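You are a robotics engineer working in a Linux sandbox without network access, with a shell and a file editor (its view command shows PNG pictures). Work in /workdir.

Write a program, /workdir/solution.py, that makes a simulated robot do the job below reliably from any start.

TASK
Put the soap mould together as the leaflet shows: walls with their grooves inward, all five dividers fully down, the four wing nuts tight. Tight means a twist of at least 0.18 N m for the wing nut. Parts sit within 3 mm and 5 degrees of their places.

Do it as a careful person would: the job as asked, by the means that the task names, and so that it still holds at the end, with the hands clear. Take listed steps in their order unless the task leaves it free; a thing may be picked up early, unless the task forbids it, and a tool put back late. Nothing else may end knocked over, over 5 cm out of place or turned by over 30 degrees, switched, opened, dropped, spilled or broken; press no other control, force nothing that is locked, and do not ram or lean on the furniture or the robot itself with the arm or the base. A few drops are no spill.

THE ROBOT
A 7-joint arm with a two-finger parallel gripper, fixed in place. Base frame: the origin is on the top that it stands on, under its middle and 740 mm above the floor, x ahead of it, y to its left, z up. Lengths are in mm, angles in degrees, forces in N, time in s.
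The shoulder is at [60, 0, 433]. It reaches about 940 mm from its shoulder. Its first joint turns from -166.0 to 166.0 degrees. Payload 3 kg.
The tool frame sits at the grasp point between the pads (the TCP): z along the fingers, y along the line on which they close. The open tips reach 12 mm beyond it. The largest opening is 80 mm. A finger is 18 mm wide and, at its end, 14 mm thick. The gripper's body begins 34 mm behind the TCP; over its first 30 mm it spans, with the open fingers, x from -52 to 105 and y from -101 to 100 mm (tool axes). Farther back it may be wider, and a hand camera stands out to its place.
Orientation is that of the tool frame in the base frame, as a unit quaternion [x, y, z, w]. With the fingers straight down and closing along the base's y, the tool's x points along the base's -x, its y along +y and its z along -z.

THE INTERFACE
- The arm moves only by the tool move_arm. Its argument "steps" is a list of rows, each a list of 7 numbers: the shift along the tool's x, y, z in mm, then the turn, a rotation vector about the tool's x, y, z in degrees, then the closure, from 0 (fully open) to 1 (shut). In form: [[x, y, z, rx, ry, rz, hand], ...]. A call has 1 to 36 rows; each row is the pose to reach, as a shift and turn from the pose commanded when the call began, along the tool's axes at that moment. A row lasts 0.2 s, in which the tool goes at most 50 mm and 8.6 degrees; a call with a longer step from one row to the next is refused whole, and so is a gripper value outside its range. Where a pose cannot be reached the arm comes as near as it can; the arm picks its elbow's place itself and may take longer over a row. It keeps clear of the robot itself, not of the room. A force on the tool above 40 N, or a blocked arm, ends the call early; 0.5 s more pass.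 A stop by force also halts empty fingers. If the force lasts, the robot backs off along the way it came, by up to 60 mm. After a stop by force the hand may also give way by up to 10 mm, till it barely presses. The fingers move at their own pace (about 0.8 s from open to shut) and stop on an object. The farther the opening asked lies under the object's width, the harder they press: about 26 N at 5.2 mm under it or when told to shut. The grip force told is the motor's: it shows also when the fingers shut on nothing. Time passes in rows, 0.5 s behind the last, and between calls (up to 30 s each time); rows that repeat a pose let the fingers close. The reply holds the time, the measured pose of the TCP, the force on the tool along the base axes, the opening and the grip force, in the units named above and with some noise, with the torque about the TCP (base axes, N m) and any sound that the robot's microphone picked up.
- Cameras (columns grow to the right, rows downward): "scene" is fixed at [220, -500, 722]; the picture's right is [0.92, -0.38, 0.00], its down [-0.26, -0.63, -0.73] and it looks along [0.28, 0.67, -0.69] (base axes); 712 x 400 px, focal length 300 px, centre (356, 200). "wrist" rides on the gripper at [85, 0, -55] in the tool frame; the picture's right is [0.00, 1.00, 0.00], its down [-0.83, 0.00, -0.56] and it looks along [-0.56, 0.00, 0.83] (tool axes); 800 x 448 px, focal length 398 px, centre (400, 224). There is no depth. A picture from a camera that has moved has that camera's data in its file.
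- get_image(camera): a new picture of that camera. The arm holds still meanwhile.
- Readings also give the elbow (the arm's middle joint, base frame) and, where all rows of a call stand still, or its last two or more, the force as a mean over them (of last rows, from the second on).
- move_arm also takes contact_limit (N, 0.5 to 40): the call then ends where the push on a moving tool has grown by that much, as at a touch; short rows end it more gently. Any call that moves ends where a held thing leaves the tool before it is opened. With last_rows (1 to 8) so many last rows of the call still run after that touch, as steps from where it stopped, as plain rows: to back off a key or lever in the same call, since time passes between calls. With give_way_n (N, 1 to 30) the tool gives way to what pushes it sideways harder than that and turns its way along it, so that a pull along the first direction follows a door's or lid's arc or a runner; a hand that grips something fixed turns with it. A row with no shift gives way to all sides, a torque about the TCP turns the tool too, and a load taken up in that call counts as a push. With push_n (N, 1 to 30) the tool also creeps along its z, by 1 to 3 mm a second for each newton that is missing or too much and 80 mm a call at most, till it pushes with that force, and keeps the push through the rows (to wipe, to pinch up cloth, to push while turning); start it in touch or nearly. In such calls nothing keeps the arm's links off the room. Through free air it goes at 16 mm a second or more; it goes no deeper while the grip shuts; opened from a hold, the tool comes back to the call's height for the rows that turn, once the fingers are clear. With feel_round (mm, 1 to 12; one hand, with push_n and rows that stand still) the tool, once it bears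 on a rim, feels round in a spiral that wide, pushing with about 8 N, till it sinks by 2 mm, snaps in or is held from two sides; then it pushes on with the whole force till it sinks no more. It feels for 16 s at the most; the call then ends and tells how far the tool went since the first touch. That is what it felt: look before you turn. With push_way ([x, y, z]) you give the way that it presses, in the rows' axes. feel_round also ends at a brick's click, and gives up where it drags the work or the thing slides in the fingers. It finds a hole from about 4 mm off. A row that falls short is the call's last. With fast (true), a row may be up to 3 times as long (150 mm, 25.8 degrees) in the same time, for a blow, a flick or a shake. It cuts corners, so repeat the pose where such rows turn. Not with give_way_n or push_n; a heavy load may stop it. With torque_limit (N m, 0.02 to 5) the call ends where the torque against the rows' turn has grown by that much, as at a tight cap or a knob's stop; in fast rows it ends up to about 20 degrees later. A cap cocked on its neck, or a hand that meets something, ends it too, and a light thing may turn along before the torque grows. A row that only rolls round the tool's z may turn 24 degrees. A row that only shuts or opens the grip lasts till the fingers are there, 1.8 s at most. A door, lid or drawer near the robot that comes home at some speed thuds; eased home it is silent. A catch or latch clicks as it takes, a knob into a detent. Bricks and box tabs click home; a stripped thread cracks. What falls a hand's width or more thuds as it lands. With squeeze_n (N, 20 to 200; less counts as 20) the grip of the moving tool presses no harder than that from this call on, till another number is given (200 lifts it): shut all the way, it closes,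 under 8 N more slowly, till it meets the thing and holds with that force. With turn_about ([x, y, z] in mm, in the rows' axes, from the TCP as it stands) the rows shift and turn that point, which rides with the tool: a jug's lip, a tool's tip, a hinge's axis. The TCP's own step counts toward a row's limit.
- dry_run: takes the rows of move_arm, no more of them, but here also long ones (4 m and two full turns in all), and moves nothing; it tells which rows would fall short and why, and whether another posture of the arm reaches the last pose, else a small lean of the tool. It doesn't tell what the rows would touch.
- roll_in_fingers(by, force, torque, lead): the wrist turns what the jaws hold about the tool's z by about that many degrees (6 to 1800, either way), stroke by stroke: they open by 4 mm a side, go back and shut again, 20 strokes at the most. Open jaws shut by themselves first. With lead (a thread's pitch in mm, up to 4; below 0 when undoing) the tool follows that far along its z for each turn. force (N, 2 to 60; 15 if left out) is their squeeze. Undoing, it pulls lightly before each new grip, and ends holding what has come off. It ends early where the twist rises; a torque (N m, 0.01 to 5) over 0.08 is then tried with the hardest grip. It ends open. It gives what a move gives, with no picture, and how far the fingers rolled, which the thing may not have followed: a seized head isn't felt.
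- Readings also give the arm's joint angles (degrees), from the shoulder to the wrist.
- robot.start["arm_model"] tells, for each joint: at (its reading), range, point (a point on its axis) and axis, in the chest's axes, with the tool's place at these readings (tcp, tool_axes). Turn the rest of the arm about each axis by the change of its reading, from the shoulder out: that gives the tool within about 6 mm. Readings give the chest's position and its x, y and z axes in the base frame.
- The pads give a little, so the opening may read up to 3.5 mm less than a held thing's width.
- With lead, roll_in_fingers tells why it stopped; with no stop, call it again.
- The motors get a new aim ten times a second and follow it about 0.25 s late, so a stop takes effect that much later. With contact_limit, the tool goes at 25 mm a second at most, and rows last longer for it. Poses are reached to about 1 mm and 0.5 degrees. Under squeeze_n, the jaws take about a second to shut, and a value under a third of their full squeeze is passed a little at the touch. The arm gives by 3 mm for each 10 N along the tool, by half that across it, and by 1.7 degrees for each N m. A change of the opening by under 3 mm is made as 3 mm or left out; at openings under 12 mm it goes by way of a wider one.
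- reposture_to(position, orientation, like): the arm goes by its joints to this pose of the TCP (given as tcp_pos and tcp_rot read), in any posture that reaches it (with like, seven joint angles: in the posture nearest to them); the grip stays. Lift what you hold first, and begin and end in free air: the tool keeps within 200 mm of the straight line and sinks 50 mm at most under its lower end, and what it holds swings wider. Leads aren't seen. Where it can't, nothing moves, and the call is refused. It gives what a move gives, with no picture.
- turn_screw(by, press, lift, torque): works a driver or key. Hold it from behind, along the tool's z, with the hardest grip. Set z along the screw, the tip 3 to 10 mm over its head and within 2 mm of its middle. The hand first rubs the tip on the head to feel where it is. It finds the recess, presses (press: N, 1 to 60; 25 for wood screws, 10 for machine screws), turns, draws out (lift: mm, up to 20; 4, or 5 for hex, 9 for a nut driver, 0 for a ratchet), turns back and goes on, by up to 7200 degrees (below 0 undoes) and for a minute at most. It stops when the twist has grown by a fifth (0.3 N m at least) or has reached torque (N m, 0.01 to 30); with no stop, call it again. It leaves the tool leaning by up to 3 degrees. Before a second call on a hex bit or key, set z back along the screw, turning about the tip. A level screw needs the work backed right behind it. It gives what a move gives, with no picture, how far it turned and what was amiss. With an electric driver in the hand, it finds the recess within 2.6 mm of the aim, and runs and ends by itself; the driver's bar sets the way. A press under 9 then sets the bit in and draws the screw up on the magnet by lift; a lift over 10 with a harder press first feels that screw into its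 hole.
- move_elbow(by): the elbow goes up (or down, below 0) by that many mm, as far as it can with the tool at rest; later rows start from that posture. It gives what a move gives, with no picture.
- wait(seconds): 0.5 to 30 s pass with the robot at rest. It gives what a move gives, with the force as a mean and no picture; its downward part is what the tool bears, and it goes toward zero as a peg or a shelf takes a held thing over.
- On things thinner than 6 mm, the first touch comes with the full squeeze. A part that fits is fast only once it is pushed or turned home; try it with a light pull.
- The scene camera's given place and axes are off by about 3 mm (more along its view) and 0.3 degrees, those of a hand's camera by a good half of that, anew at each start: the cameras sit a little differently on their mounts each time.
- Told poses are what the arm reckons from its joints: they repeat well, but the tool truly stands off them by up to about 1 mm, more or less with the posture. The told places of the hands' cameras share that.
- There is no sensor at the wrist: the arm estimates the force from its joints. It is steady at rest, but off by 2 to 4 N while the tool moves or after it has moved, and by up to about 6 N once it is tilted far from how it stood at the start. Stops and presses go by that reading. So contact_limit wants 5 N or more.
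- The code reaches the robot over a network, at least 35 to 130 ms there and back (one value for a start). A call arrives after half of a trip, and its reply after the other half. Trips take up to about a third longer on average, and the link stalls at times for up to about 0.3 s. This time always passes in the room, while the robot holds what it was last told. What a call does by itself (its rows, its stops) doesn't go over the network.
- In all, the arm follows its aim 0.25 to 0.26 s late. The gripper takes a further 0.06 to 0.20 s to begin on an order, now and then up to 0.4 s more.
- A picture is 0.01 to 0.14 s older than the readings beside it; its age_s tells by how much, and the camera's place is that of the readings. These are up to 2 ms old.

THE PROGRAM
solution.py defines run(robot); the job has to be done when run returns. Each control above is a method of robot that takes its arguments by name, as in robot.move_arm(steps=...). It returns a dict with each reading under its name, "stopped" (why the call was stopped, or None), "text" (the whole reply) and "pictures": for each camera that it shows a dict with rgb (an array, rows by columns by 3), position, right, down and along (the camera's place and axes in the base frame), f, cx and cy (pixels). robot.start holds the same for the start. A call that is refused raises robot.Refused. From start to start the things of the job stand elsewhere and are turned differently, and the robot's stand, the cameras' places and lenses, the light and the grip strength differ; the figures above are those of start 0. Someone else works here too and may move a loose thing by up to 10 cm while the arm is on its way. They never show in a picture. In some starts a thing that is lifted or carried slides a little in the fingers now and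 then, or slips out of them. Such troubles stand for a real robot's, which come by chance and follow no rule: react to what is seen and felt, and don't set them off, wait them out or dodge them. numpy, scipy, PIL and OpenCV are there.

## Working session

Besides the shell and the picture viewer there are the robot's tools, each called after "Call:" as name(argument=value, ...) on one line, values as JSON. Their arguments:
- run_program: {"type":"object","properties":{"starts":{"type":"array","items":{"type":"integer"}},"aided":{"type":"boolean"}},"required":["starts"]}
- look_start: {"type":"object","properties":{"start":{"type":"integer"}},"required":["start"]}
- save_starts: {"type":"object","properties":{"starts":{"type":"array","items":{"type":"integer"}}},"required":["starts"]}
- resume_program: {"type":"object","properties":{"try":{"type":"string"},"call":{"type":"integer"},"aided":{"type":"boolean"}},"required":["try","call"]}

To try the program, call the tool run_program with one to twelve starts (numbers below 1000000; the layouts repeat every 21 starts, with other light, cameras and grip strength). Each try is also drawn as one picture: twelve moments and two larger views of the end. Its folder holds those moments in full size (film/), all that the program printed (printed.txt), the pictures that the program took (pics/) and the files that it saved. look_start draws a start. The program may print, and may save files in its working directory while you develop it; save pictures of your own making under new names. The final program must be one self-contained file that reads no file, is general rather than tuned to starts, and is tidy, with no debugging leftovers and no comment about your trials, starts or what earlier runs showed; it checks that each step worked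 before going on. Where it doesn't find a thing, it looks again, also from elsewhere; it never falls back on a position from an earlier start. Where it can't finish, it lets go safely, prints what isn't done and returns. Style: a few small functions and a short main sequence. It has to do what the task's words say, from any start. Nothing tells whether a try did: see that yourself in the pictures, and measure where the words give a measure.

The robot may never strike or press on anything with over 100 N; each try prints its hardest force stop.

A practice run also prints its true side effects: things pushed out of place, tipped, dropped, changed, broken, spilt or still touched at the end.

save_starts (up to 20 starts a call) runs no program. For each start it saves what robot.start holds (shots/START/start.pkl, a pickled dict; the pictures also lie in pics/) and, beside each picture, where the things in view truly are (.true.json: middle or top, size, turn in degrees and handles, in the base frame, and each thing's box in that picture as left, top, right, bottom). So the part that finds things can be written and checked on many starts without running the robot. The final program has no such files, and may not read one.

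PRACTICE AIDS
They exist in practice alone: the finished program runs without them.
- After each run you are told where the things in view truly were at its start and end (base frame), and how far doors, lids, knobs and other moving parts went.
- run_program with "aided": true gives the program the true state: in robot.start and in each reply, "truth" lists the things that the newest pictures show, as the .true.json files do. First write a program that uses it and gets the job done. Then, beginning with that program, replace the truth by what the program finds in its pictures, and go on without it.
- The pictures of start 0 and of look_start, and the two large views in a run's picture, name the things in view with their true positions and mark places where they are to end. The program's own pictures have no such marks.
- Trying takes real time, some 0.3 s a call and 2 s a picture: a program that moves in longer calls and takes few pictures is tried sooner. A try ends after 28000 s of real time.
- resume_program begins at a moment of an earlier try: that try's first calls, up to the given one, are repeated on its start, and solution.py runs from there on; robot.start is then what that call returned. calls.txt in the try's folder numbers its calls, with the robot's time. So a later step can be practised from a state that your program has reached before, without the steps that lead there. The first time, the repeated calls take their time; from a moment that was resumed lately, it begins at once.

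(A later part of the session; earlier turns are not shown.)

View /workdir/pics/a.png

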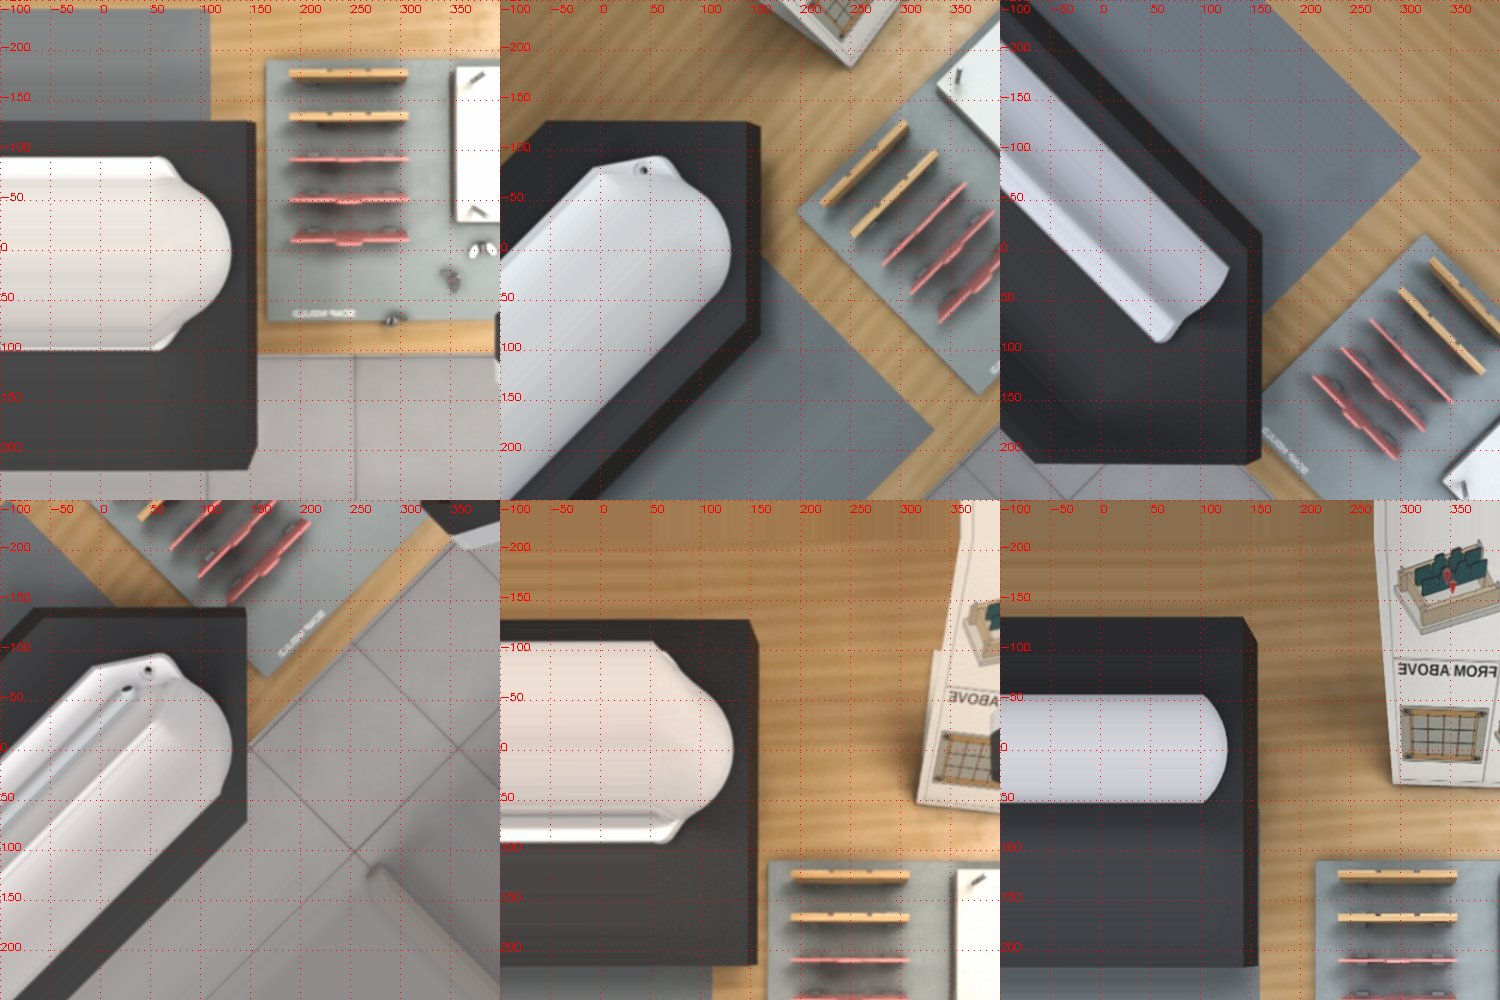

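```bash
cd /workdir && ls && cat dev.py && cat src/a_geometry.py
```

```text
__pycache__
dev.py
geo
geo.pkl
lib0.py
m11.pkl
mont.py
mould.py
nut117.pkl
nut99.pkl
o1.txt
o2.txt
pics
plot.py
rect.py
runs
shots
solution.py
src
start0
summ.py
summ2.py
t1.py
t10.py
t11.py
t12.py
t13.py
t2.py
t3.py
t4.py
t5.py
t6.py
t7.py
t8.py
t9.py
import pickle,sys,time,json,glob,os,importlib
import numpy as np,cv2
np.set_printoptions(precision=2,suppress=True,linewidth=170)
src=''.join(open(f).read() for f in sorted(glob.glob('/workdir/src/*.py')))
open('/workdir/mould.py','w').write(src)
sys.path.insert(0,'/workdir')
import mould as M
from mould import *
def overlay(view,things,sc=2,crop=None,others=()):
    im=cv2.resize(view.rgb.astype(np.uint8)[...,::-1],None,fx=sc,fy=sc,interpolation=cv2.INTER_CUBIC)
    allpx=[]
    for t in things:
        pts,px,nm=view.edges(t,[o for o in list(things)+list(others) if o is not t])
        allpx.append(px)
        for p in px: cv2.circle(im,tuple(((p+.5)*sc*8-4).round().astype(int)),6,(0,255,0),-1,cv2.LINE_AA,3)
    if crop:
        c=(np.vstack(allpx).mean(0)*sc).astype(int) if len(np.vstack(allpx)) else np.array([400,224])*sc
        im=cv2.getRectSubPix(im,(crop,crop),(float(c[0]),float(c[1])))
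    return im
def sheet(ims,cols,name='/workdir/pics/a.png'):
    h=max(i.shape[0] for i in ims); w=max(i.shape[1] for i in ims)
    out=np.zeros((h*((len(ims)+cols-1)//cols),w*cols,3),np.uint8)
    for k,i in enumerate(ims): out[(k//cols)*h:(k//cols)*h+i.shape[0],(k%cols)*w:(k%cols)*w+i.shape[1]]=i
    cv2.imwrite(name,out)
MOUNT0=shift(85,0,-55.3)@turn(y=-34.2)@turn(z=90)
def mkview(r,mount=MOUNT0):
    p=r['pictures']['wrist']; tool=camera_pose(p)@inv(MOUNT0); tool[:3,3]=r['tcp_pos']
    return View(p,tool,mount,r['opening'])
def bundle(views,things,slacks,reaches=(8,6,4,3,2,2,1.5,1.5),vs=(0.3,0.3,0.3,.03,.03,.03),ms=(3,3,3,.3,.3,.3),others=()):
    n=6*(1+len(things)+len(views))
    sig=np.r_[ms,np.ravel(slacks),np.tile(vs,len(views))]+1e-4; total=np.zeros(n)
    for reach in reaches:
        A=np.diag(1/sig**2); b=-total/sig**2; res=[]
        for i,v in enumerate(views):
            for j,t in enumerate(things):
                pts,nm,off,w=observe(v,t,[o for o in list(things)+list(others) if o is not t],reach)
                if not len(pts): continue
                J=np.zeros((len(pts),n))
                J[:,:6]=-slopes(v,v.camera,carry(inv(v.camera)@t.pose,pts),nm)
                J[:,6+6*j:12+6*j]=slopes(v,t.pose,pts,nm)
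                k=6*(1+len(things)+i)
                J[:,k:k+6]=-slopes(v,v.tool,carry(inv(v.tool)@t.pose,pts),nm)
                A+=J.T@(J*w[:,None]); b+=J.T@(w*off); res.append((w*off**2).sum()/w.sum() if w.sum()>0 else 0)
        d=np.linalg.solve(A,b); total+=d
        m=views[0].mount@twist(d[:6])
        for j,t in enumerate(things): t.pose=t.pose@twist(d[6+6*j:12+6*j])
        for i,v in enumerate(views):
            k=6*(1+len(things)+i); v.mount=m; v.tool=v.tool@twist(d[k:k+6])
    return total.reshape(-1,6),np.sqrt(np.diag(inv(A))).reshape(-1,6),np.sqrt(np.mean(res))
def truth_frame(s):
    T=[t for c in ('scene','wrist') for t in json.load(open(f'/workdir/shots/{s}/pics/000_{c}.true.json'))['things']]
    return frame_from(T),T
def frame_from(ts):
    ts=list({(t['name'],tuple(t['centre'])):t for t in ts}.values())
    ld=[t for t in ts if t['name']=='long divider']; cd=[t for t in ts if t['name']=='cross divider']
    yaw=(ld[0]['yaw']+90) if ld else (cd[0]['yaw']+180)
    R=turn(z=yaw)[:2,:2]
    b=[t for t in ts if t['name']=='mould base']
    if b: o=np.array(b[0]['centre'][:2])
    elif len(ld)==2: o=np.mean([t['centre'][:2] for t in ld],0)-R@[195.5,30]
    else: o=np.mean([t['centre'][:2] for t in cd],0)-R@[-255,61]
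    return shift(*o,26)@turn(z=yaw)
def pack(v): return dict(rgb=v.rgb.astype(np.uint8),f=v.focal,cx=v.centre[0]+.5,cy=v.centre[1]+.5,tool=v.tool,mount=v.mount,opening=v.opening)
def unpack(d): return View(d,d['tool'],d['mount'],d['opening'])
def survey(s):
    D=pickle.load(open(f'/workdir/runs/0{13 if s<11 else 14}_start{s}/survey.pkl','rb'))
    return [unpack(v) for v in D['views']],unpack(D['scene']),D['B'],D['truth']
SH={'long wall':LONG_WALL,'end wall':END_WALL,'long divider':LONG_DIVIDER,'cross divider':CROSS_DIVIDER}
def true_things(T):
    return [Thing(SH[t['name']],shift(*t['centre'])@turn(z=t['yaw'])@shift(*-SH[t['name']].middle)) for t in T if t['name'] in SH]
"""Puts the soap mould together: long walls, end walls, long dividers, cross dividers, wing nuts.

Lengths are in mm and angles in degrees; poses are 4 x 4 matrices in the robot's base frame.
Every part is found and measured by fitting the edges of its model to the hand camera's pictures.
"""
import itertools

import cv2
import numpy as np
from numpy.linalg import inv, norm
from scipy import fft, ndimage
from scipy.spatial import ConvexHull
from scipy.spatial.transform import Rotation


class Trouble(Exception):
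    """A step did not work."""


# ---------------------------------------------------------------- poses

def shift(x=0.0, y=0.0, z=0.0):
    pose = np.eye(4)
    pose[:3, 3] = x, y, z
    return pose


def turn(x=0.0, y=0.0, z=0.0):
    pose = np.eye(4)
    pose[:3, :3] = Rotation.from_rotvec([x, y, z], degrees=True).as_matrix()
    return pose


def twist(row):
    """The pose for a shift and a rotation vector."""
    return shift(*row[:3]) @ turn(*row[3:6])


def as_row(pose):
    return np.r_[pose[:3, 3], Rotation.from_matrix(pose[:3, :3]).as_rotvec(degrees=True)]


def carry(pose, points):
    return np.asarray(points, float) @ pose[:3, :3].T + pose[:3, 3]


def heading(pose):
    return np.degrees(np.arctan2(pose[1, 0], pose[0, 0]))


def tilt(pose):
    return np.degrees(np.arccos(np.clip(pose[2, 2], -1, 1)))


def wrap(angle):
    return (angle + 180) % 360 - 180


def unit(vectors):
    return vectors / np.maximum(norm(vectors, axis=-1, keepdims=True), 1e-9)


# ---------------------------------------------------------------- models

def box(xs, ys, zs):
    return np.array(list(itertools.product(xs, ys, zs)), float)


def ring(x, y, z, radius, count=12):
    angles = np.linspace(0, 2 * np.pi, count + 1)
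    return np.c_[x + radius * np.cos(angles), y + radius * np.sin(angles), np.full(count + 1, z)]


def layer(outline, axis, level):
    return np.insert(np.array(outline + outline[:1], float), axis, level, axis=1)


def prism(near, far):
    """The edges of a prism between two closed outlines."""
    return [near, far] + [np.array(pair) for pair in zip(near[:-1], far[:-1])]


class Shape:
    """Edges that a picture may show, convex solids that hide them, and upright round pieces."""

    def __init__(self, lines, solids, rounds=(), spacing=3.0):
        points, tangents = [], []
        for line in lines:
            for a, b in zip(line[:-1], line[1:]):
                count = int(norm(b - a) / spacing + 0.6)
                points += [a + (b - a) * (k + 0.5) / count for k in range(count)]
                tangents += [unit(b - a)] * count
        self.points, self.tangents = np.array(points).reshape(-1, 3), np.array(tangents).reshape(-1, 3)
        self.faces = [np.unique(ConvexHull(solid).equations.round(5), axis=0) for solid in solids]
        self.solids, self.corners = solids, np.vstack(solids)
        self.middle = (self.corners.min(0) + self.corners.max(0)) / 2
        self.rounds, self.spacing = rounds, spacing

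    def outline(self, eye):
        """Points and tangents on the edges, with the flanks of the round pieces as seen from eye."""
        points, tangents = [self.points], [self.tangents]
        for x, y, (z0, r0), (z1, r1) in self.rounds:
            away = eye[:2] - (x, y)
            reach = (r0 + (r1 - r0) * (eye[2] - z0) / (z1 - z0)) / max(norm(away), 1e-6)
            if abs(reach) >= 1:
                continue
            for side in (-1, 1):
                angle = np.arctan2(away[1], away[0]) + side * np.arccos(reach)
                a, b = (np.array([x + r * np.cos(angle), y + r * np.sin(angle), z]) for z, r in ((z0, r0), (z1, r1)))
                share = np.arange(0.5, (z1 - z0) / self.spacing) * self.spacing / (z1 - z0)
                points.append(a + share[:, None] * (b - a))
                tangents.append(np.tile(unit(b - a), (len(share), 1)))
        return np.vstack(points), np.vstack(tangents)

    def hides(self, points, eye, skin=0.15):
        """For each point: does the line from it to eye pass through the shape?"""
        hidden = np.zeros(len(points), bool)
        for faces in self.faces:
            depth = points @ faces[:, :3].T + faces[:, 3] + skin
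            rate = (eye - points) @ faces[:, :3].T
            cut = -depth / np.where(abs(rate) < 1e-9, 1e-9, rate)
            enter = np.where(rate < -1e-9, cut, 0).max(1).clip(0)
            leave = np.where(rate >= -1e-9, cut, 1).min(1).clip(None, 1)
            hidden |= enter < leave
        return hidden

    def depth(self, points):
        """For each point: about how far it lies outside the shape (below 0: inside)."""
        return np.min([(points @ faces[:, :3].T + faces[:, 3]).max(1) for faces in self.faces], axis=0)


BOARD_TOP, BASE_HEIGHT, WALL_HEIGHT, STUD_HEIGHT, TAB_TOP = 8.0, 18.0, 45.0, 61.0, 61.0
STUD_X, STUD_Y, WALL_Y, END_X, LONG_Y, CROSS_X = 112.0, 74.0, 72.0, 98.5, 21.5, 48.0
STUDS = [(x, y) for x in (STUD_X, -STUD_X) for y in (STUD_Y, -STUD_Y)]


def base_shape():
    """The origin is the middle of the plate's top."""
    rim = [(-131, -91), (131, -91), (131, 91), (-131, 91)]
    lines = [layer(rim, 2, 0)] + [ring(x, y, STUD_HEIGHT, 2.8, 8) for x, y in STUDS]
    solids = [box((-131, 131), (-91, 91), (-BASE_HEIGHT, 0))]
    solids += [np.vstack([ring(x, y, z, 2.9, 8) for z in (0, STUD_HEIGHT)]) for x, y in STUDS]
    return Shape(lines, solids, [(x, y, (0, 3.0), (STUD_HEIGHT, 3.0)) for x, y in STUDS])


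def wall_shape(length, thickness, depth, grooves, holes=()):
    """The origin is under the middle; the grooves, as (x, width), open toward +y."""
    front, floor, end = thickness / 2, thickness / 2 - depth, length / 2

    def plan(flare):
        corners = [(end, front), (end, -front), (-end, -front), (-end, front)]
        for x, width in grooves:
            half = width / 2 + flare
            corners += [(x - half, front), (x - half, floor), (x + half, floor), (x + half, front)]
        return corners

    lines = prism(layer(plan(0), 2, 0), layer(plan(0), 2, WALL_HEIGHT))
    lines[1] = layer(plan(1), 2, WALL_HEIGHT)
    lines += [ring(x, y, z, 4.0, 8) for x, y in holes for z in (0, WALL_HEIGHT)]
    lands = [-end] + [x + side * width / 2 for x, width in grooves for side in (-1, 1)] + [end]
    solids = [box((-end, end), (-front, floor), (0, WALL_HEIGHT))]
    solids += [box(lands[k:k + 2], (floor - 1, front), (0, WALL_HEIGHT)) for k in range(0, len(lands), 2)]
    return Shape(lines, solids)


def divider_shape(length, tabs, top_slots=(), bottom_slots=()):
    """The origin is under the middle."""
    end, top, half = length / 2, 44.0, 22.0
    lower = [[(x - 2.1, 0), (x - 2.1, half), (x + 2.1, half), (x + 2.1, 0)] for x in bottom_slots]
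    upper = [[(x + 2.1, top), (x + 2.1, half), (x - 2.1, half), (x - 2.1, top)] for x in top_slots]
    upper += [[(x + 14, top), (x + 14, TAB_TOP - 4), (x + 10, TAB_TOP), (x - 10, TAB_TOP),
               (x - 14, TAB_TOP - 4), (x - 14, top)] for x in tabs]
    outline = [(-end, top), (-end, 0), *sum(lower, []), (end, 0), (end, top), *sum(sorted(upper, reverse=True), [])]
    solids = [box((-end, end), (-1.5, 1.5), (0, top))]
    solids += [box((x - 14, x + 14), (-1.5, 1.5), (top - 1, TAB_TOP)) for x in tabs]
    return Shape(prism(layer(outline, 1, -1.5), layer(outline, 1, 1.5)), solids)


def nut_shape():
    """The origin is under the boss; the wings spread along x."""
    wing = [(6.6, 1.4), (11.1, 3.0), (16.0, 10.9), (15.5, 16.1), (10.9, 17.0), (5.3, 9.4)]
    lines = [ring(0, 0, 0, 6.9, 24), ring(0, 0, 9.1, 5.5, 20), ring(0, 0, 0, 3.8, 14), ring(0, 0, 9.1, 3.1, 12)]
    solids = [np.vstack([ring(0, 0, 0, 6.9, 16), ring(0, 0, 9.1, 5.5, 16)])]
    for side in (-1, 1):
        faces = [layer([(side * x, z) for x, z in wing], 1, y) for y in (-1.5, 1.5)]
        lines += prism(*faces)
        solids.append(np.vstack(faces))
    return Shape(lines, solids, [(0, 0, (0, 6.9), (9.1, 5.5))], spacing=1.5)


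def finger_shape(side):
    """In the tool's axes, from the face of the pad."""
    def slab(x, ys, zs):
        return box((-x, x), side * np.array(ys), zs)
    lines = [np.array([(8.55, side * y, z) for y, z in ((1, 9.65), (9.4, 9.65), (9.4, -5.3), (2, -5.3))]),
             np.array([(-7.95, side * y, -5.85) for y in (2, 7)])]
    stem = np.vstack([slab(8, (8, 14), (-4,)), slab(10.5, (8, 26), (-34,))])
    return Shape(lines, [slab(7.9, (0, 14), (-5.3, 9.65)) + (0.3, 0, 0), stem], spacing=1.0)


BASE = base_shape()
LONG_WALL = wall_shape(244, 18, 4, [(-END_X, 9), (-CROSS_X, 4), (0, 4), (CROSS_X, 4), (END_X, 9)],
                       [(x, WALL_Y - STUD_Y) for x in (-STUD_X, STUD_X)])
END_WALL = wall_shape(132, 8, 3, [(-LONG_Y, 4), (LONG_Y, 4)])
LONG_DIVIDER = divider_shape(194, (-24, 24), top_slots=(-CROSS_X, 0, CROSS_X))
CROSS_DIVIDER = divider_shape(132, (0,), bottom_slots=(-LONG_Y, LONG_Y))
NUT = nut_shape()
FINGERS = {side: finger_shape(side) for side in (-1, 1)}


class Thing:
    """A shape at a pose."""

    def __init__(self, shape, pose):
        self.shape, self.pose = shape, pose

    @property
    def middle(self):
        return carry(self.pose, self.shape.middle)

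    def may_hide(self, points, eye):
        """Does its bounding box meet that of the lines from the points to eye, up to its own height?"""
        corners = carry(self.pose, self.shape.corners)
        low, high = corners.min(0) - 2, corners.max(0) + 2
        share = ((high[2] - points[:, 2:]) / np.maximum(eye[2] - points[:, 2:], 1e-6)).clip(0, 1)
        ends = np.vstack([points, points + share * (eye - points)])
        return (ends.min(0) < high).all() and (ends.max(0) > low).all()
```

```bash
cd /workdir && cat src/b_vision.py src/c_arm.py src/d_find.py
```

```text
# ---------------------------------------------------------------- pictures and edge fitting

def camera_pose(picture):
    pose = shift(*picture["position"])
    axes = np.array([picture["right"], picture["down"], picture["along"]]).T
    pose[:3, :3] = Rotation.from_matrix(axes).as_matrix()
    return pose


class View:
    """One picture, with the pose of the tool and of the camera on it."""

    def __init__(self, picture, tool, mount, opening):
        self.rgb = picture["rgb"].astype(np.float32)
        self.smooth = cv2.GaussianBlur(self.rgb, (0, 0), 0.7)
        self.focal, self.centre = picture["f"], np.array([picture["cx"], picture["cy"]]) - 0.5
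        self.size = np.array(self.rgb.shape[1::-1])
        self.tool, self.mount, self.opening = tool, mount, opening

    @property
    def fingers(self):
        sides = () if self.opening is None else (-1, 1)
        return [Thing(FINGERS[side], self.tool @ shift(y=side * self.opening / 2)) for side in sides]

    @property
    def camera(self):
        return self.tool @ self.mount

    def project(self, points):
        local = carry(inv(self.camera), points)
        depth = np.where(local[..., 2:] > 1, local[..., 2:], 1e-3)
        return self.focal * local[..., :2] / depth + self.centre

    def rays(self, pixels):
        flat = (np.asarray(pixels, float) - self.centre) / self.focal
        return unit(np.concatenate([flat, np.ones_like(flat[..., :1])], -1)) @ self.camera[:3, :3].T

    def on_level(self, pixels, height):
        rays, eye = self.rays(pixels), self.camera[:3, 3]
        return eye + rays * (height - eye[2]) / np.minimum(rays[..., 2:], -1e-3)

    def inside(self, pixels, margin=4):
        return ((pixels > margin) & (pixels < self.size - 1 - margin)).all(-1)

    def sample(self, pixels, image=None):
        image = self.smooth if image is None else image
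        flat = pixels.reshape(len(pixels), -1, 2).astype(np.float32)
        values = cv2.remap(image, flat, None, cv2.INTER_LINEAR, borderMode=cv2.BORDER_REPLICATE)
        return values.reshape(pixels.shape[:-1] + image.shape[2:])

    def unhidden(self, others=()):
        """A mask of the picture that is 0 on the fingers and on the other things."""
        mask = np.ones(self.rgb.shape[:2], np.float32)
        for thing in [*self.fingers, *others]:
            for solid in thing.shape.solids:
                corners = self.project(carry(thing.pose, solid)).clip(-9999, 9999)
                cv2.fillConvexPoly(mask, cv2.convexHull(corners.astype(np.int32)), 0)
        return cv2.erode(mask, np.ones((11, 11)))

    def clear(self, points, others, skin=-1.0):
        """For each point: is it in the picture, with no finger or other thing before it?"""
        seen = self.inside(self.project(points))
        for other in others:
            if seen.any() and other.may_hide(points[seen], self.camera[:3, 3]):
                back = inv(other.pose)
                seen[seen] = ~other.shape.hides(carry(back, points[seen]), carry(back, self.camera[:3, 3]), skin)
        return seen

    def edges(self, thing, others=(), bare=False):
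        """The thing's visible edge points: in its own frame, as pixels, and their normals in the picture."""
        eye = carry(inv(thing.pose), self.camera[:3, 3])
        points, tangents = thing.shape.outline(eye)
        placed = carry(thing.pose, points)
        pixels = self.project(placed)
        along = self.project(carry(thing.pose, points + tangents * 0.1)) - pixels
        seen = ~thing.shape.hides(points, eye) & (norm(np.cross(unit(points - eye), tangents), axis=1) > 0.2)
        if not bare:
            seen[seen] = self.clear(placed[seen], [f for f in self.fingers if f.shape is not thing.shape])
            seen[seen] = self.clear(placed[seen], [other for other in others if other is not thing], skin=0.4)
        along = unit(along[seen])
        return points[seen], pixels[seen], np.c_[-along[:, 1], along[:, 0]]

    def contrast(self, pixels, normals, reach):
        """Offsets along the normals, and how sharp a step the picture has there (0 to 1)."""
        offsets = np.arange(-reach - 4, reach + 4.1, 0.5)
        tangents = np.c_[normals[:, 1], -normals[:, 0]]
        grid = (pixels[:, None, None] + offsets[None, :, None, None] * normals[:, None, None]
                + np.array([-1.5, 0, 1.5])[None, None, :, None] * tangents[:, None, None])
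        colours = self.sample(grid).mean(2)
        slope = colours[:, 2:] - colours[:, :-2]
        sharp = norm(slope[:, 6:-6] - (slope[:, :-12] + slope[:, 12:]) / 2, axis=2)
        steep = norm(slope[:, 6:-6], axis=2)
        level = 1.5 + 0.025 * norm(colours[:, 7:-7], axis=2)
        step = np.minimum(steep, sharp)
        return offsets[7:-7], steep, step ** 2 / (step ** 2 + level ** 2)

    def match(self, pixels, normals, reach):
        """For each edge point the likeliest step in the picture: its offset and its weight."""
        offsets, steep, quality = self.contrast(pixels, normals, reach + 0.5)
        peak = (steep[:, 1:-1] >= steep[:, :-2]) & (steep[:, 1:-1] > steep[:, 2:])
        worth = peak * quality[:, 1:-1] * np.exp(-(offsets[1:-1] / reach) ** 2)
        rows, best = np.arange(len(pixels)), worth.argmax(1) + 1
        before, at, after = (steep[rows, best + k] for k in (-1, 0, 1))
        fine = (0.25 * (after - before) / np.maximum(2 * at - before - after, 1e-6)).clip(-0.25, 0.25)
        return offsets[best] + fine, quality[rows, best] * peak.any(1)


def slopes(view, pose, points, normals):
    """How far edge points move along their normals for small shifts and turns of their own frame."""
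    relative = inv(view.camera) @ pose
    local = carry(relative, points)
    pull = np.c_[normals, -(normals * local[:, :2]).sum(1) / local[:, 2]] * view.focal / local[:, 2:]
    own = pull @ relative[:3, :3]
    return np.c_[own, np.radians(np.cross(points, own))]


def observe(view, thing, others, reach):
    """Edge points with their normals, the offsets to the picture's edges and robust weights."""
    points, pixels, normals = view.edges(thing, others)
    if not len(points):
        return points, normals, np.zeros(0), np.zeros(0)
    offsets, quality = view.match(pixels, normals, reach)
    return points, normals, offsets, quality / (1 + (offsets / (0.45 * reach)) ** 2)


def fit(thing, views, slack, others=(), reaches=(6, 4, 3, 2, 1.5, 1.5)):
    """Moves the thing onto the pictures' edges; slack is the doubt in its six own coordinates."""
    first, stiffness = thing.pose, 1 / np.square(np.array(slack, float) + 1e-4)
    for reach in reaches:
        matrix, right = np.diag(stiffness), -stiffness * as_row(inv(first) @ thing.pose)
        for view in views:
            points, normals, offsets, weights = observe(view, thing, others, reach)
            rows = slopes(view, thing.pose, points, normals)
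            matrix, right = matrix + rows.T @ (rows * weights[:, None]), right + rows.T @ (weights * offsets)
        thing.pose = thing.pose @ twist(np.linalg.solve(matrix, right))
    return support(thing, views, others)


def support(thing, views, others=(), reach=1.5):
    """The share of the thing's visible edges that the pictures bear out."""
    weights = np.concatenate([observe(view, thing, others, reach)[3] for view in views])
    return weights.sum() / (len(weights) + 10)


def calibrate(views, things, slacks, reaches=(8, 6, 4, 3, 2, 2, 1.5, 1.5)):
    """Fits the things, the camera's mount and a small error of each view's pose together; returns the mount."""
    doubt = np.r_[3, 3, 3, 0.3, 0.3, 0.3, np.ravel(slacks), np.tile((0.3, 0.3, 0.3, 0.03, 0.03, 0.03), len(views))] + 1e-4
    moved = np.zeros(len(doubt))
    for reach in reaches:
        matrix, right = np.diag(1 / doubt ** 2), -moved / doubt ** 2
        for (i, view), (j, thing) in itertools.product(enumerate(views, len(things) + 1), enumerate(things, 1)):
            points, normals, offsets, weights = observe(view, thing, things, reach)
            rows = np.zeros((len(points), len(doubt) // 6, 6))
            rows[:, j] = slopes(view, thing.pose, points, normals)
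            for k, frame in ((0, view.camera), (i, view.tool)):
                rows[:, k] = -slopes(view, frame, carry(inv(frame) @ thing.pose, points), normals)
            rows = rows.reshape(len(points), len(doubt))
            matrix, right = matrix + rows.T @ (rows * weights[:, None]), right + rows.T @ (weights * offsets)
        change = np.linalg.solve(matrix, right)
        moved += change
        steps = [twist(row) for row in change.reshape(-1, 6)]
        for thing, step in zip(things, steps[1:]):
            thing.pose = thing.pose @ step
        for view, step in zip(views, steps[len(things) + 1:]):
            view.tool, view.mount = view.tool @ step, view.mount @ steps[0]
    return views[0].mount


# ---------------------------------------------------------------- the arm

DOWN = turn(y=180)
SHOULDER = np.array([60.0, 0.0])
CRUISE = 200.0


def bearing(point):
    """The direction from the arm's first axis to a point."""
    return np.degrees(np.arctan2(point[1] - SHOULDER[1], point[0] - SHOULDER[0]))


def between(first, last, share):
    row = as_row(inv(first) @ last)
    return first @ twist(row * share)


def gap(first, last):
    """How far two poses are apart, a degree counting as 2 mm."""
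    return norm(as_row(inv(first) @ last) * (1, 1, 1, 2, 2, 2))


def lifted(pose, height):
    return shift(z=max(height - pose[2, 3], 0)) @ pose


def straight(first, last, step=45.0):
    """Poses on the straight way, a row apart."""
    row = as_row(inv(first) @ last)
    count = int(max(norm(row[:3]) / step, norm(row[3:]) / 8.0)) + 1
    return [between(first, last, (k + 1) / count) for k in range(count)]


class Chain:
    """The arm's kinematics."""

    def __init__(self, start):
        model = start["arm_model"]
        chest = shift(*start["chest position"])
        chest[:3, :3] = np.array(start["chest axes"]).T
        self.known, (self.low, self.high) = np.array(model["at"]), np.array(model["range"]).T
        self.points, self.axes = carry(chest, model["point"]), unit(np.array(model["axis"]) @ chest[:3, :3].T)
        self.tool = shift(*model["tcp"])
        self.tool[:3, :3] = Rotation.from_matrix(np.array(model["tool_axes"]).T).as_matrix()
        self.tool = chest @ self.tool

    def forward(self, joints):
        """The tool's pose, and a point on each joint's axis with its direction."""
        turns = Rotation.from_rotvec(self.axes * (joints - self.known)[:, None], degrees=True).as_matrix()
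        links = np.tile(np.eye(4), (8, 1, 1))
        links[1:, :3, :3], links[1:, :3, 3] = turns, self.points - np.einsum("kij,kj->ki", turns, self.points)
        for k in range(1, 8):
            links[k] = links[k - 1] @ links[k]
        axes = np.einsum("kij,kj->ki", links[:7, :3, :3], self.axes)
        points = np.einsum("kij,kj->ki", links[:7, :3, :3], self.points) + links[:7, :3, 3]
        return links[7] @ self.tool, points, axes

    def solve(self, goal, near=None, margin=4.0):
        """Joint angles for a pose with the elbow up, or None."""
        if near is None:
            yaw = np.degrees(np.arctan2(-goal[1, 0] - goal[0, 1], goal[1, 1] - goal[0, 0]))
            middle = (self.low[6] + self.high[6]) / 2
            side = bearing(carry(goal, (0, 0, -200)))
            near = np.array([side, 20, 0, 110, 0, 50, wrap(side - yaw - middle) + middle])
        joints = np.clip(near, self.low + margin, self.high - margin)
        for _ in range(40):
            tool, points, axes = self.forward(joints)
            miss = np.r_[goal[:3, 3] - tool[:3, 3], 200 * Rotation.from_matrix(goal[:3, :3] @ tool[:3, :3].T).as_rotvec()]
            if norm(miss) < 0.3 and abs(joints[2]) < 0.5:
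                return joints
            rates = np.vstack([np.cross(axes, tool[:3, 3] - points).T, 200 * axes.T, 200 * np.eye(7)[2]])
            miss = np.r_[miss, -200 * np.radians(joints[2])]
            change = np.degrees(rates.T @ np.linalg.solve(rates @ rates.T + 60 * np.eye(7), miss))
            joints = np.clip(joints + change * min(1, 20 / abs(change).max()), self.low + margin, self.high - margin)
        return None


class Arm:
    """Moves the robot, takes its pictures and keeps its latest readings."""

    def __init__(self, robot):
        self.robot, self.chain, self.closure = robot, Chain(robot.start), 0.0
        self.note(robot.start)
        self.told_mount = self.mount = inv(self.pose) @ camera_pose(robot.start["pictures"]["wrist"])

    def note(self, reply, aim=None):
        """Keeps a reply's readings, and the aim from which the next rows will count."""
        self.pose = shift(*reply["tcp_pos"])
        self.pose[:3, :3] = Rotation.from_quat(reply["tcp_rot"]).as_matrix()
        self.joints, self.opening = np.array(reply["joint angles"]), reply["opening"]
        self.force, self.reply = np.array(reply["ft_force"]), reply
        lost = aim is None or reply["stopped"] or gap(aim, self.pose) > 2.5
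        self.aim = self.pose if lost else between(aim, self.pose, 0.25)
        return reply["stopped"]

    def follow(self, poses, **options):
        """Goes through the poses; returns why it stopped early, or None."""
        for first in range(0, len(poses), 20):
            rows = [as_row(inv(self.aim) @ pose).round(1) for pose in poses[first:first + 20]]
            reply = self.robot.move_arm(steps=[[*map(float, row), self.closure] for row in rows], **options)
            if self.note(reply, self.aim @ twist(rows[-1])):
                return reply["stopped"]
        return None

    def line(self, goal, step=45.0, **options):
        return self.follow(straight(self.aim, goal, step), **options)

    def jaws(self, opening, **options):
        self.closure = round(float(np.clip(1 - opening / 80, 0, 1)), 2)
        return self.follow([self.aim], **options)

    def reposture(self, joints):
        position, orientation = self.aim[:3, 3].tolist(), Rotation.from_matrix(self.aim[:3, :3]).as_quat().tolist()
        try:
            self.note(self.robot.reposture_to(position=position, orientation=orientation, like=joints.tolist()))
        except self.robot.Refused:
            pass

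    def arc(self, goal):
        """Poses on the way that turns all joints evenly, never below its ends."""
        last = self.chain.solve(goal)
        if last is None:
            raise Trouble("a pose is out of reach")
        first = self.chain.solve(self.aim, self.joints)
        first = self.joints if first is None else first
        ends, poses = [self.chain.forward(joints)[0] for joints in (first, last)], [self.aim]
        count = int(abs(last - first).max()) + 1
        for share in np.arange(1, count + 1) / count:
            pose = self.chain.forward(first + (last - first) * share)[0]
            pose = pose @ between(inv(ends[0]) @ self.aim, inv(ends[1]) @ goal, share)
            pose[2, 3] = self.aim[2, 3] + (goal[2, 3] - self.aim[2, 3]) * share
            row = as_row(inv(poses[-1]) @ pose)
            if share == 1 or max(norm(row[:3]) / 30, norm(row[3:]) / 6.0) > 1:
                poses += straight(poses[-1], pose)
        return poses[1:], last

    def travel(self, goal, cruise=CRUISE):
        """Up, across and down to goal."""
        if self.aim[2, 3] < cruise - 5:
            self.checked(self.line(lifted(self.aim, cruise)))
        poses, joints = self.arc(lifted(goal, cruise))
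        self.checked(self.follow(poses))
        if abs(self.joints - joints).max() > 20:
            print("repost", self.joints, joints)
            self.reposture(joints)
        if gap(self.pose, goal) > 2.5:
            self.checked(self.line(goal))
        if gap(self.pose, goal) > 5:
            raise Trouble("the arm fell short of a pose")

    @staticmethod
    def checked(stopped):
        if stopped:
            raise Trouble(f"the arm was stopped: {stopped}")

    def look(self):
        picture = self.robot.get_image(camera="wrist")["pictures"]["wrist"]
        tool = camera_pose(picture) @ inv(self.told_mount)
        tool[:3, 3] = self.pose[:3, 3]
        return View(picture, tool, self.mount, self.opening)

    def facing(self, target, distance, yaw, lean=0.0):
        """The tool's pose for a picture of target; lean is the line of sight's angle from the vertical."""
        camera = shift(*target) @ turn(z=yaw) @ DOWN @ turn(y=-lean) @ turn(z=90) @ shift(z=-distance)
        return camera @ inv(self.mount)


# ---------------------------------------------------------------- finding things

def plan_views(views, centre, radius, height, cell, others=()):
    """A grid on a level round centre, and each view's colours there with where they are valid."""
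    steps = np.arange(-radius, radius, cell)
    grid = np.stack([*np.meshgrid(centre[0] + steps, centre[1] + steps), np.full((len(steps),) * 2, height)], -1)
    maps = []
    for view in views:
        pixels = view.project(grid).clip(-50, 5000)
        maps.append((view.sample(pixels), view.inside(pixels) & (view.sample(pixels, view.unhidden(others)) > 0.9)))
    return grid, maps


def edge_field(colours, faint=0.02):
    """Edges as complex numbers: the angle is twice the normal's, the size goes up to 1."""
    light = np.log(colours + 20)
    slope = (cv2.Sobel(light, -1, 1, 0) + 1j * cv2.Sobel(light, -1, 0, 1)) / 8
    return np.square(slope).sum(2) / (np.square(abs(slope)).sum(2) + 3 * faint ** 2)


def likeness(colours, hue):
    """How clearly colours have this hue (0 to 1); no hue means any colour."""
    if hue is None:
        return np.ones(colours.shape[:-1])
    chroma = colours @ np.exp(2j * np.pi * np.arange(3) / 3) / (colours.max(-1) + 10)
    return ((abs(chroma) - 0.15) / 0.1).clip(0, 1) * ((26 - abs(wrap(np.angle(chroma, deg=True) - hue))) / 8).clip(0, 1)


def peaks(image, apart, count):
    """The places of the highest local peaks."""
    found = np.argwhere((image >= ndimage.maximum_filter(image, 2 * apart + 1)) & (image > 0.01))
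    return sorted(map(tuple, found), key=lambda at: -image[at])[:count]


def outline_matches(shape, rest, hue, views, centre, radius, count, cell=2.0):
    """Poses, turned from rest about the vertical, at which the shape's top outline best matches the pictures."""
    points, tangents = carry(rest, shape.points), shape.tangents @ rest[:3, :3].T
    level = abs(tangents[:, 2]) < 0.1
    heights = points[level, 2].round()
    height = max(set(heights), key=lambda h: (heights == h).sum() + 2 * (h - heights.min()))
    top, middle = level & (abs(points[:, 2] - height) < 1), carry(rest, shape.middle)
    spots, normals = (points[top, :2] - middle[:2]) @ (1, 1j) / cell, tangents[top, :2] @ (1j, -1)
    grid, maps = plan_views(views, centre, fft.next_fast_len(int(radius + 150)), height, cell)
    field = sum(edge_field(colours) * ndimage.maximum_filter(likeness(colours, hue), 3) * valid for colours, valid in maps)
    field = ndimage.gaussian_filter(field / (sum(valid for _, valid in maps) + 0.3), 0.8)
    spectrum, best, yaws = fft.fft2(field.astype(np.complex64)), np.zeros(field.shape), np.zeros(field.shape)
    for yaw in range(0, 180, 2):
        spin, kernel = np.exp(1j * np.radians(yaw)), np.zeros(field.shape, np.complex64)
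        at = np.round(spots * spin)
        np.add.at(kernel, (at.imag.astype(int), at.real.astype(int)), np.square(normals * spin) / len(at))
        score = fft.ifft2(spectrum * fft.fft2(kernel).conj()).real
        yaws[score > best], best = yaw, np.maximum(score, best)
    best[norm(grid[..., :2] - centre[:2], axis=2) > radius] = 0
    return [shift(*grid[at][:2]) @ turn(z=yaws[at]) @ shift(*-middle[:2]) @ rest for at in peaks(best, 3, count)]


def specks(views, centre, radius, height, others, count):
    """Places where the pictures show something small, with edges in all directions."""
    grid, maps = plan_views(views, centre, radius, height, 1.0, others)
    total = 0
    for colours, valid in maps:
        field = edge_field(colours, 0.03) * valid
        total = total + (ndimage.gaussian_filter(abs(field), 6) - abs(ndimage.gaussian_filter(field, 6))) * valid
    score = ndimage.gaussian_filter(total / (sum(valid for _, valid in maps) + 0.3), 2)
    return [(grid[at], score[at]) for at in peaks(score, 12, count)]


def resting(shape, rotation, ground=BOARD_TOP):
    """The shape so turned, lying on the ground with its middle over the origin."""
    middle = carry(rotation, shape.middle)
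    return shift(-middle[0], -middle[1], ground - carry(rotation, shape.corners)[:, 2].min()) @ rotation


NUT_RESTS = [turn(x=99) @ turn(z=10), turn(x=99) @ turn(z=-10), turn(x=117), turn(x=140), turn(),
             turn(x=92) @ turn(z=35), turn(x=92) @ turn(z=-35)]


def fit_nut(spot, views, others, grounds=(BOARD_TOP, 0)):
    """The nut near spot in the pose that suits the pictures best, and its support."""
    views = [view for view in views if view.clear(np.array([spot]), others)[0]]
    views = sorted(views, key=lambda view: norm(view.camera[:3, 3] - spot))[:4]
    steps = np.arange(-6, 6.1, 1.5)
    offsets = box(steps, steps, [ground - BOARD_TOP for ground in grounds])
    fields = [ndimage.gaussian_filter(edge_field(view.rgb, 0.03), 1.2) for view in views]
    fields = [np.dstack([field.real, field.imag]).astype(np.float32) for field in fields]
    guesses = []
    for rest, yaw in itertools.product(NUT_RESTS, range(0, 360, 15)):
        pose, scores = shift(*spot[:2]) @ turn(z=yaw) @ resting(NUT, rest), 0
        for view, field in zip(views, fields):
            points, _, normals = view.edges(Thing(NUT, pose), bare=True)
            found = view.sample(view.project(carry(pose, points) + offsets[:, None]), field) @ (1, 1j)
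            scores = scores + (found * np.square(normals @ (1, -1j))).real.sum(1) / (len(points) + 60)
        guesses.append((scores.max(), shift(*offsets[scores.argmax()]) @ pose))
    nuts = [Thing(NUT, pose) for _, pose in sorted(guesses, key=lambda guess: -guess[0])[:10]]
    scores = [fit(nut, views, (3, 3, 3, 15, 15, 15), others, (4, 3, 2, 2, 1.5, 1.5, 1.5)) for nut in nuts]
    print_scores.append(sorted(zip(scores, range(10), nuts), reverse=True))
    return nuts[np.argmax(scores)], max(scores)


print_scores = []
```

Call:
look_start(start=11)

```text
time: 0.0
tcp_pos: [458.5, 320.8, 318.3]
tcp_rot: [0.0, 1.0, 0.0, 0.0]
ft_force: [0.0, 0.0, 0.0]
torque: [0.0, 0.0, 0.0]
opening: 80.2
grip_force: 0.1
joint angles: [38.7, 2.8, 0.2, 133.3, 0.0, 44.0, 38.8]
elbow: [136.1, 61.1, 745.0]
chest position: [-0.2, -0.0, 433.2]
chest axes: [[1.0, 0.0, 0.0], [0.0, 1.0, 0.0], [0.0, 0.0, 1.0]]
pictures: runs/015_start11/pics/000_scene.png, runs/015_start11/pics/000_wrist.png
```

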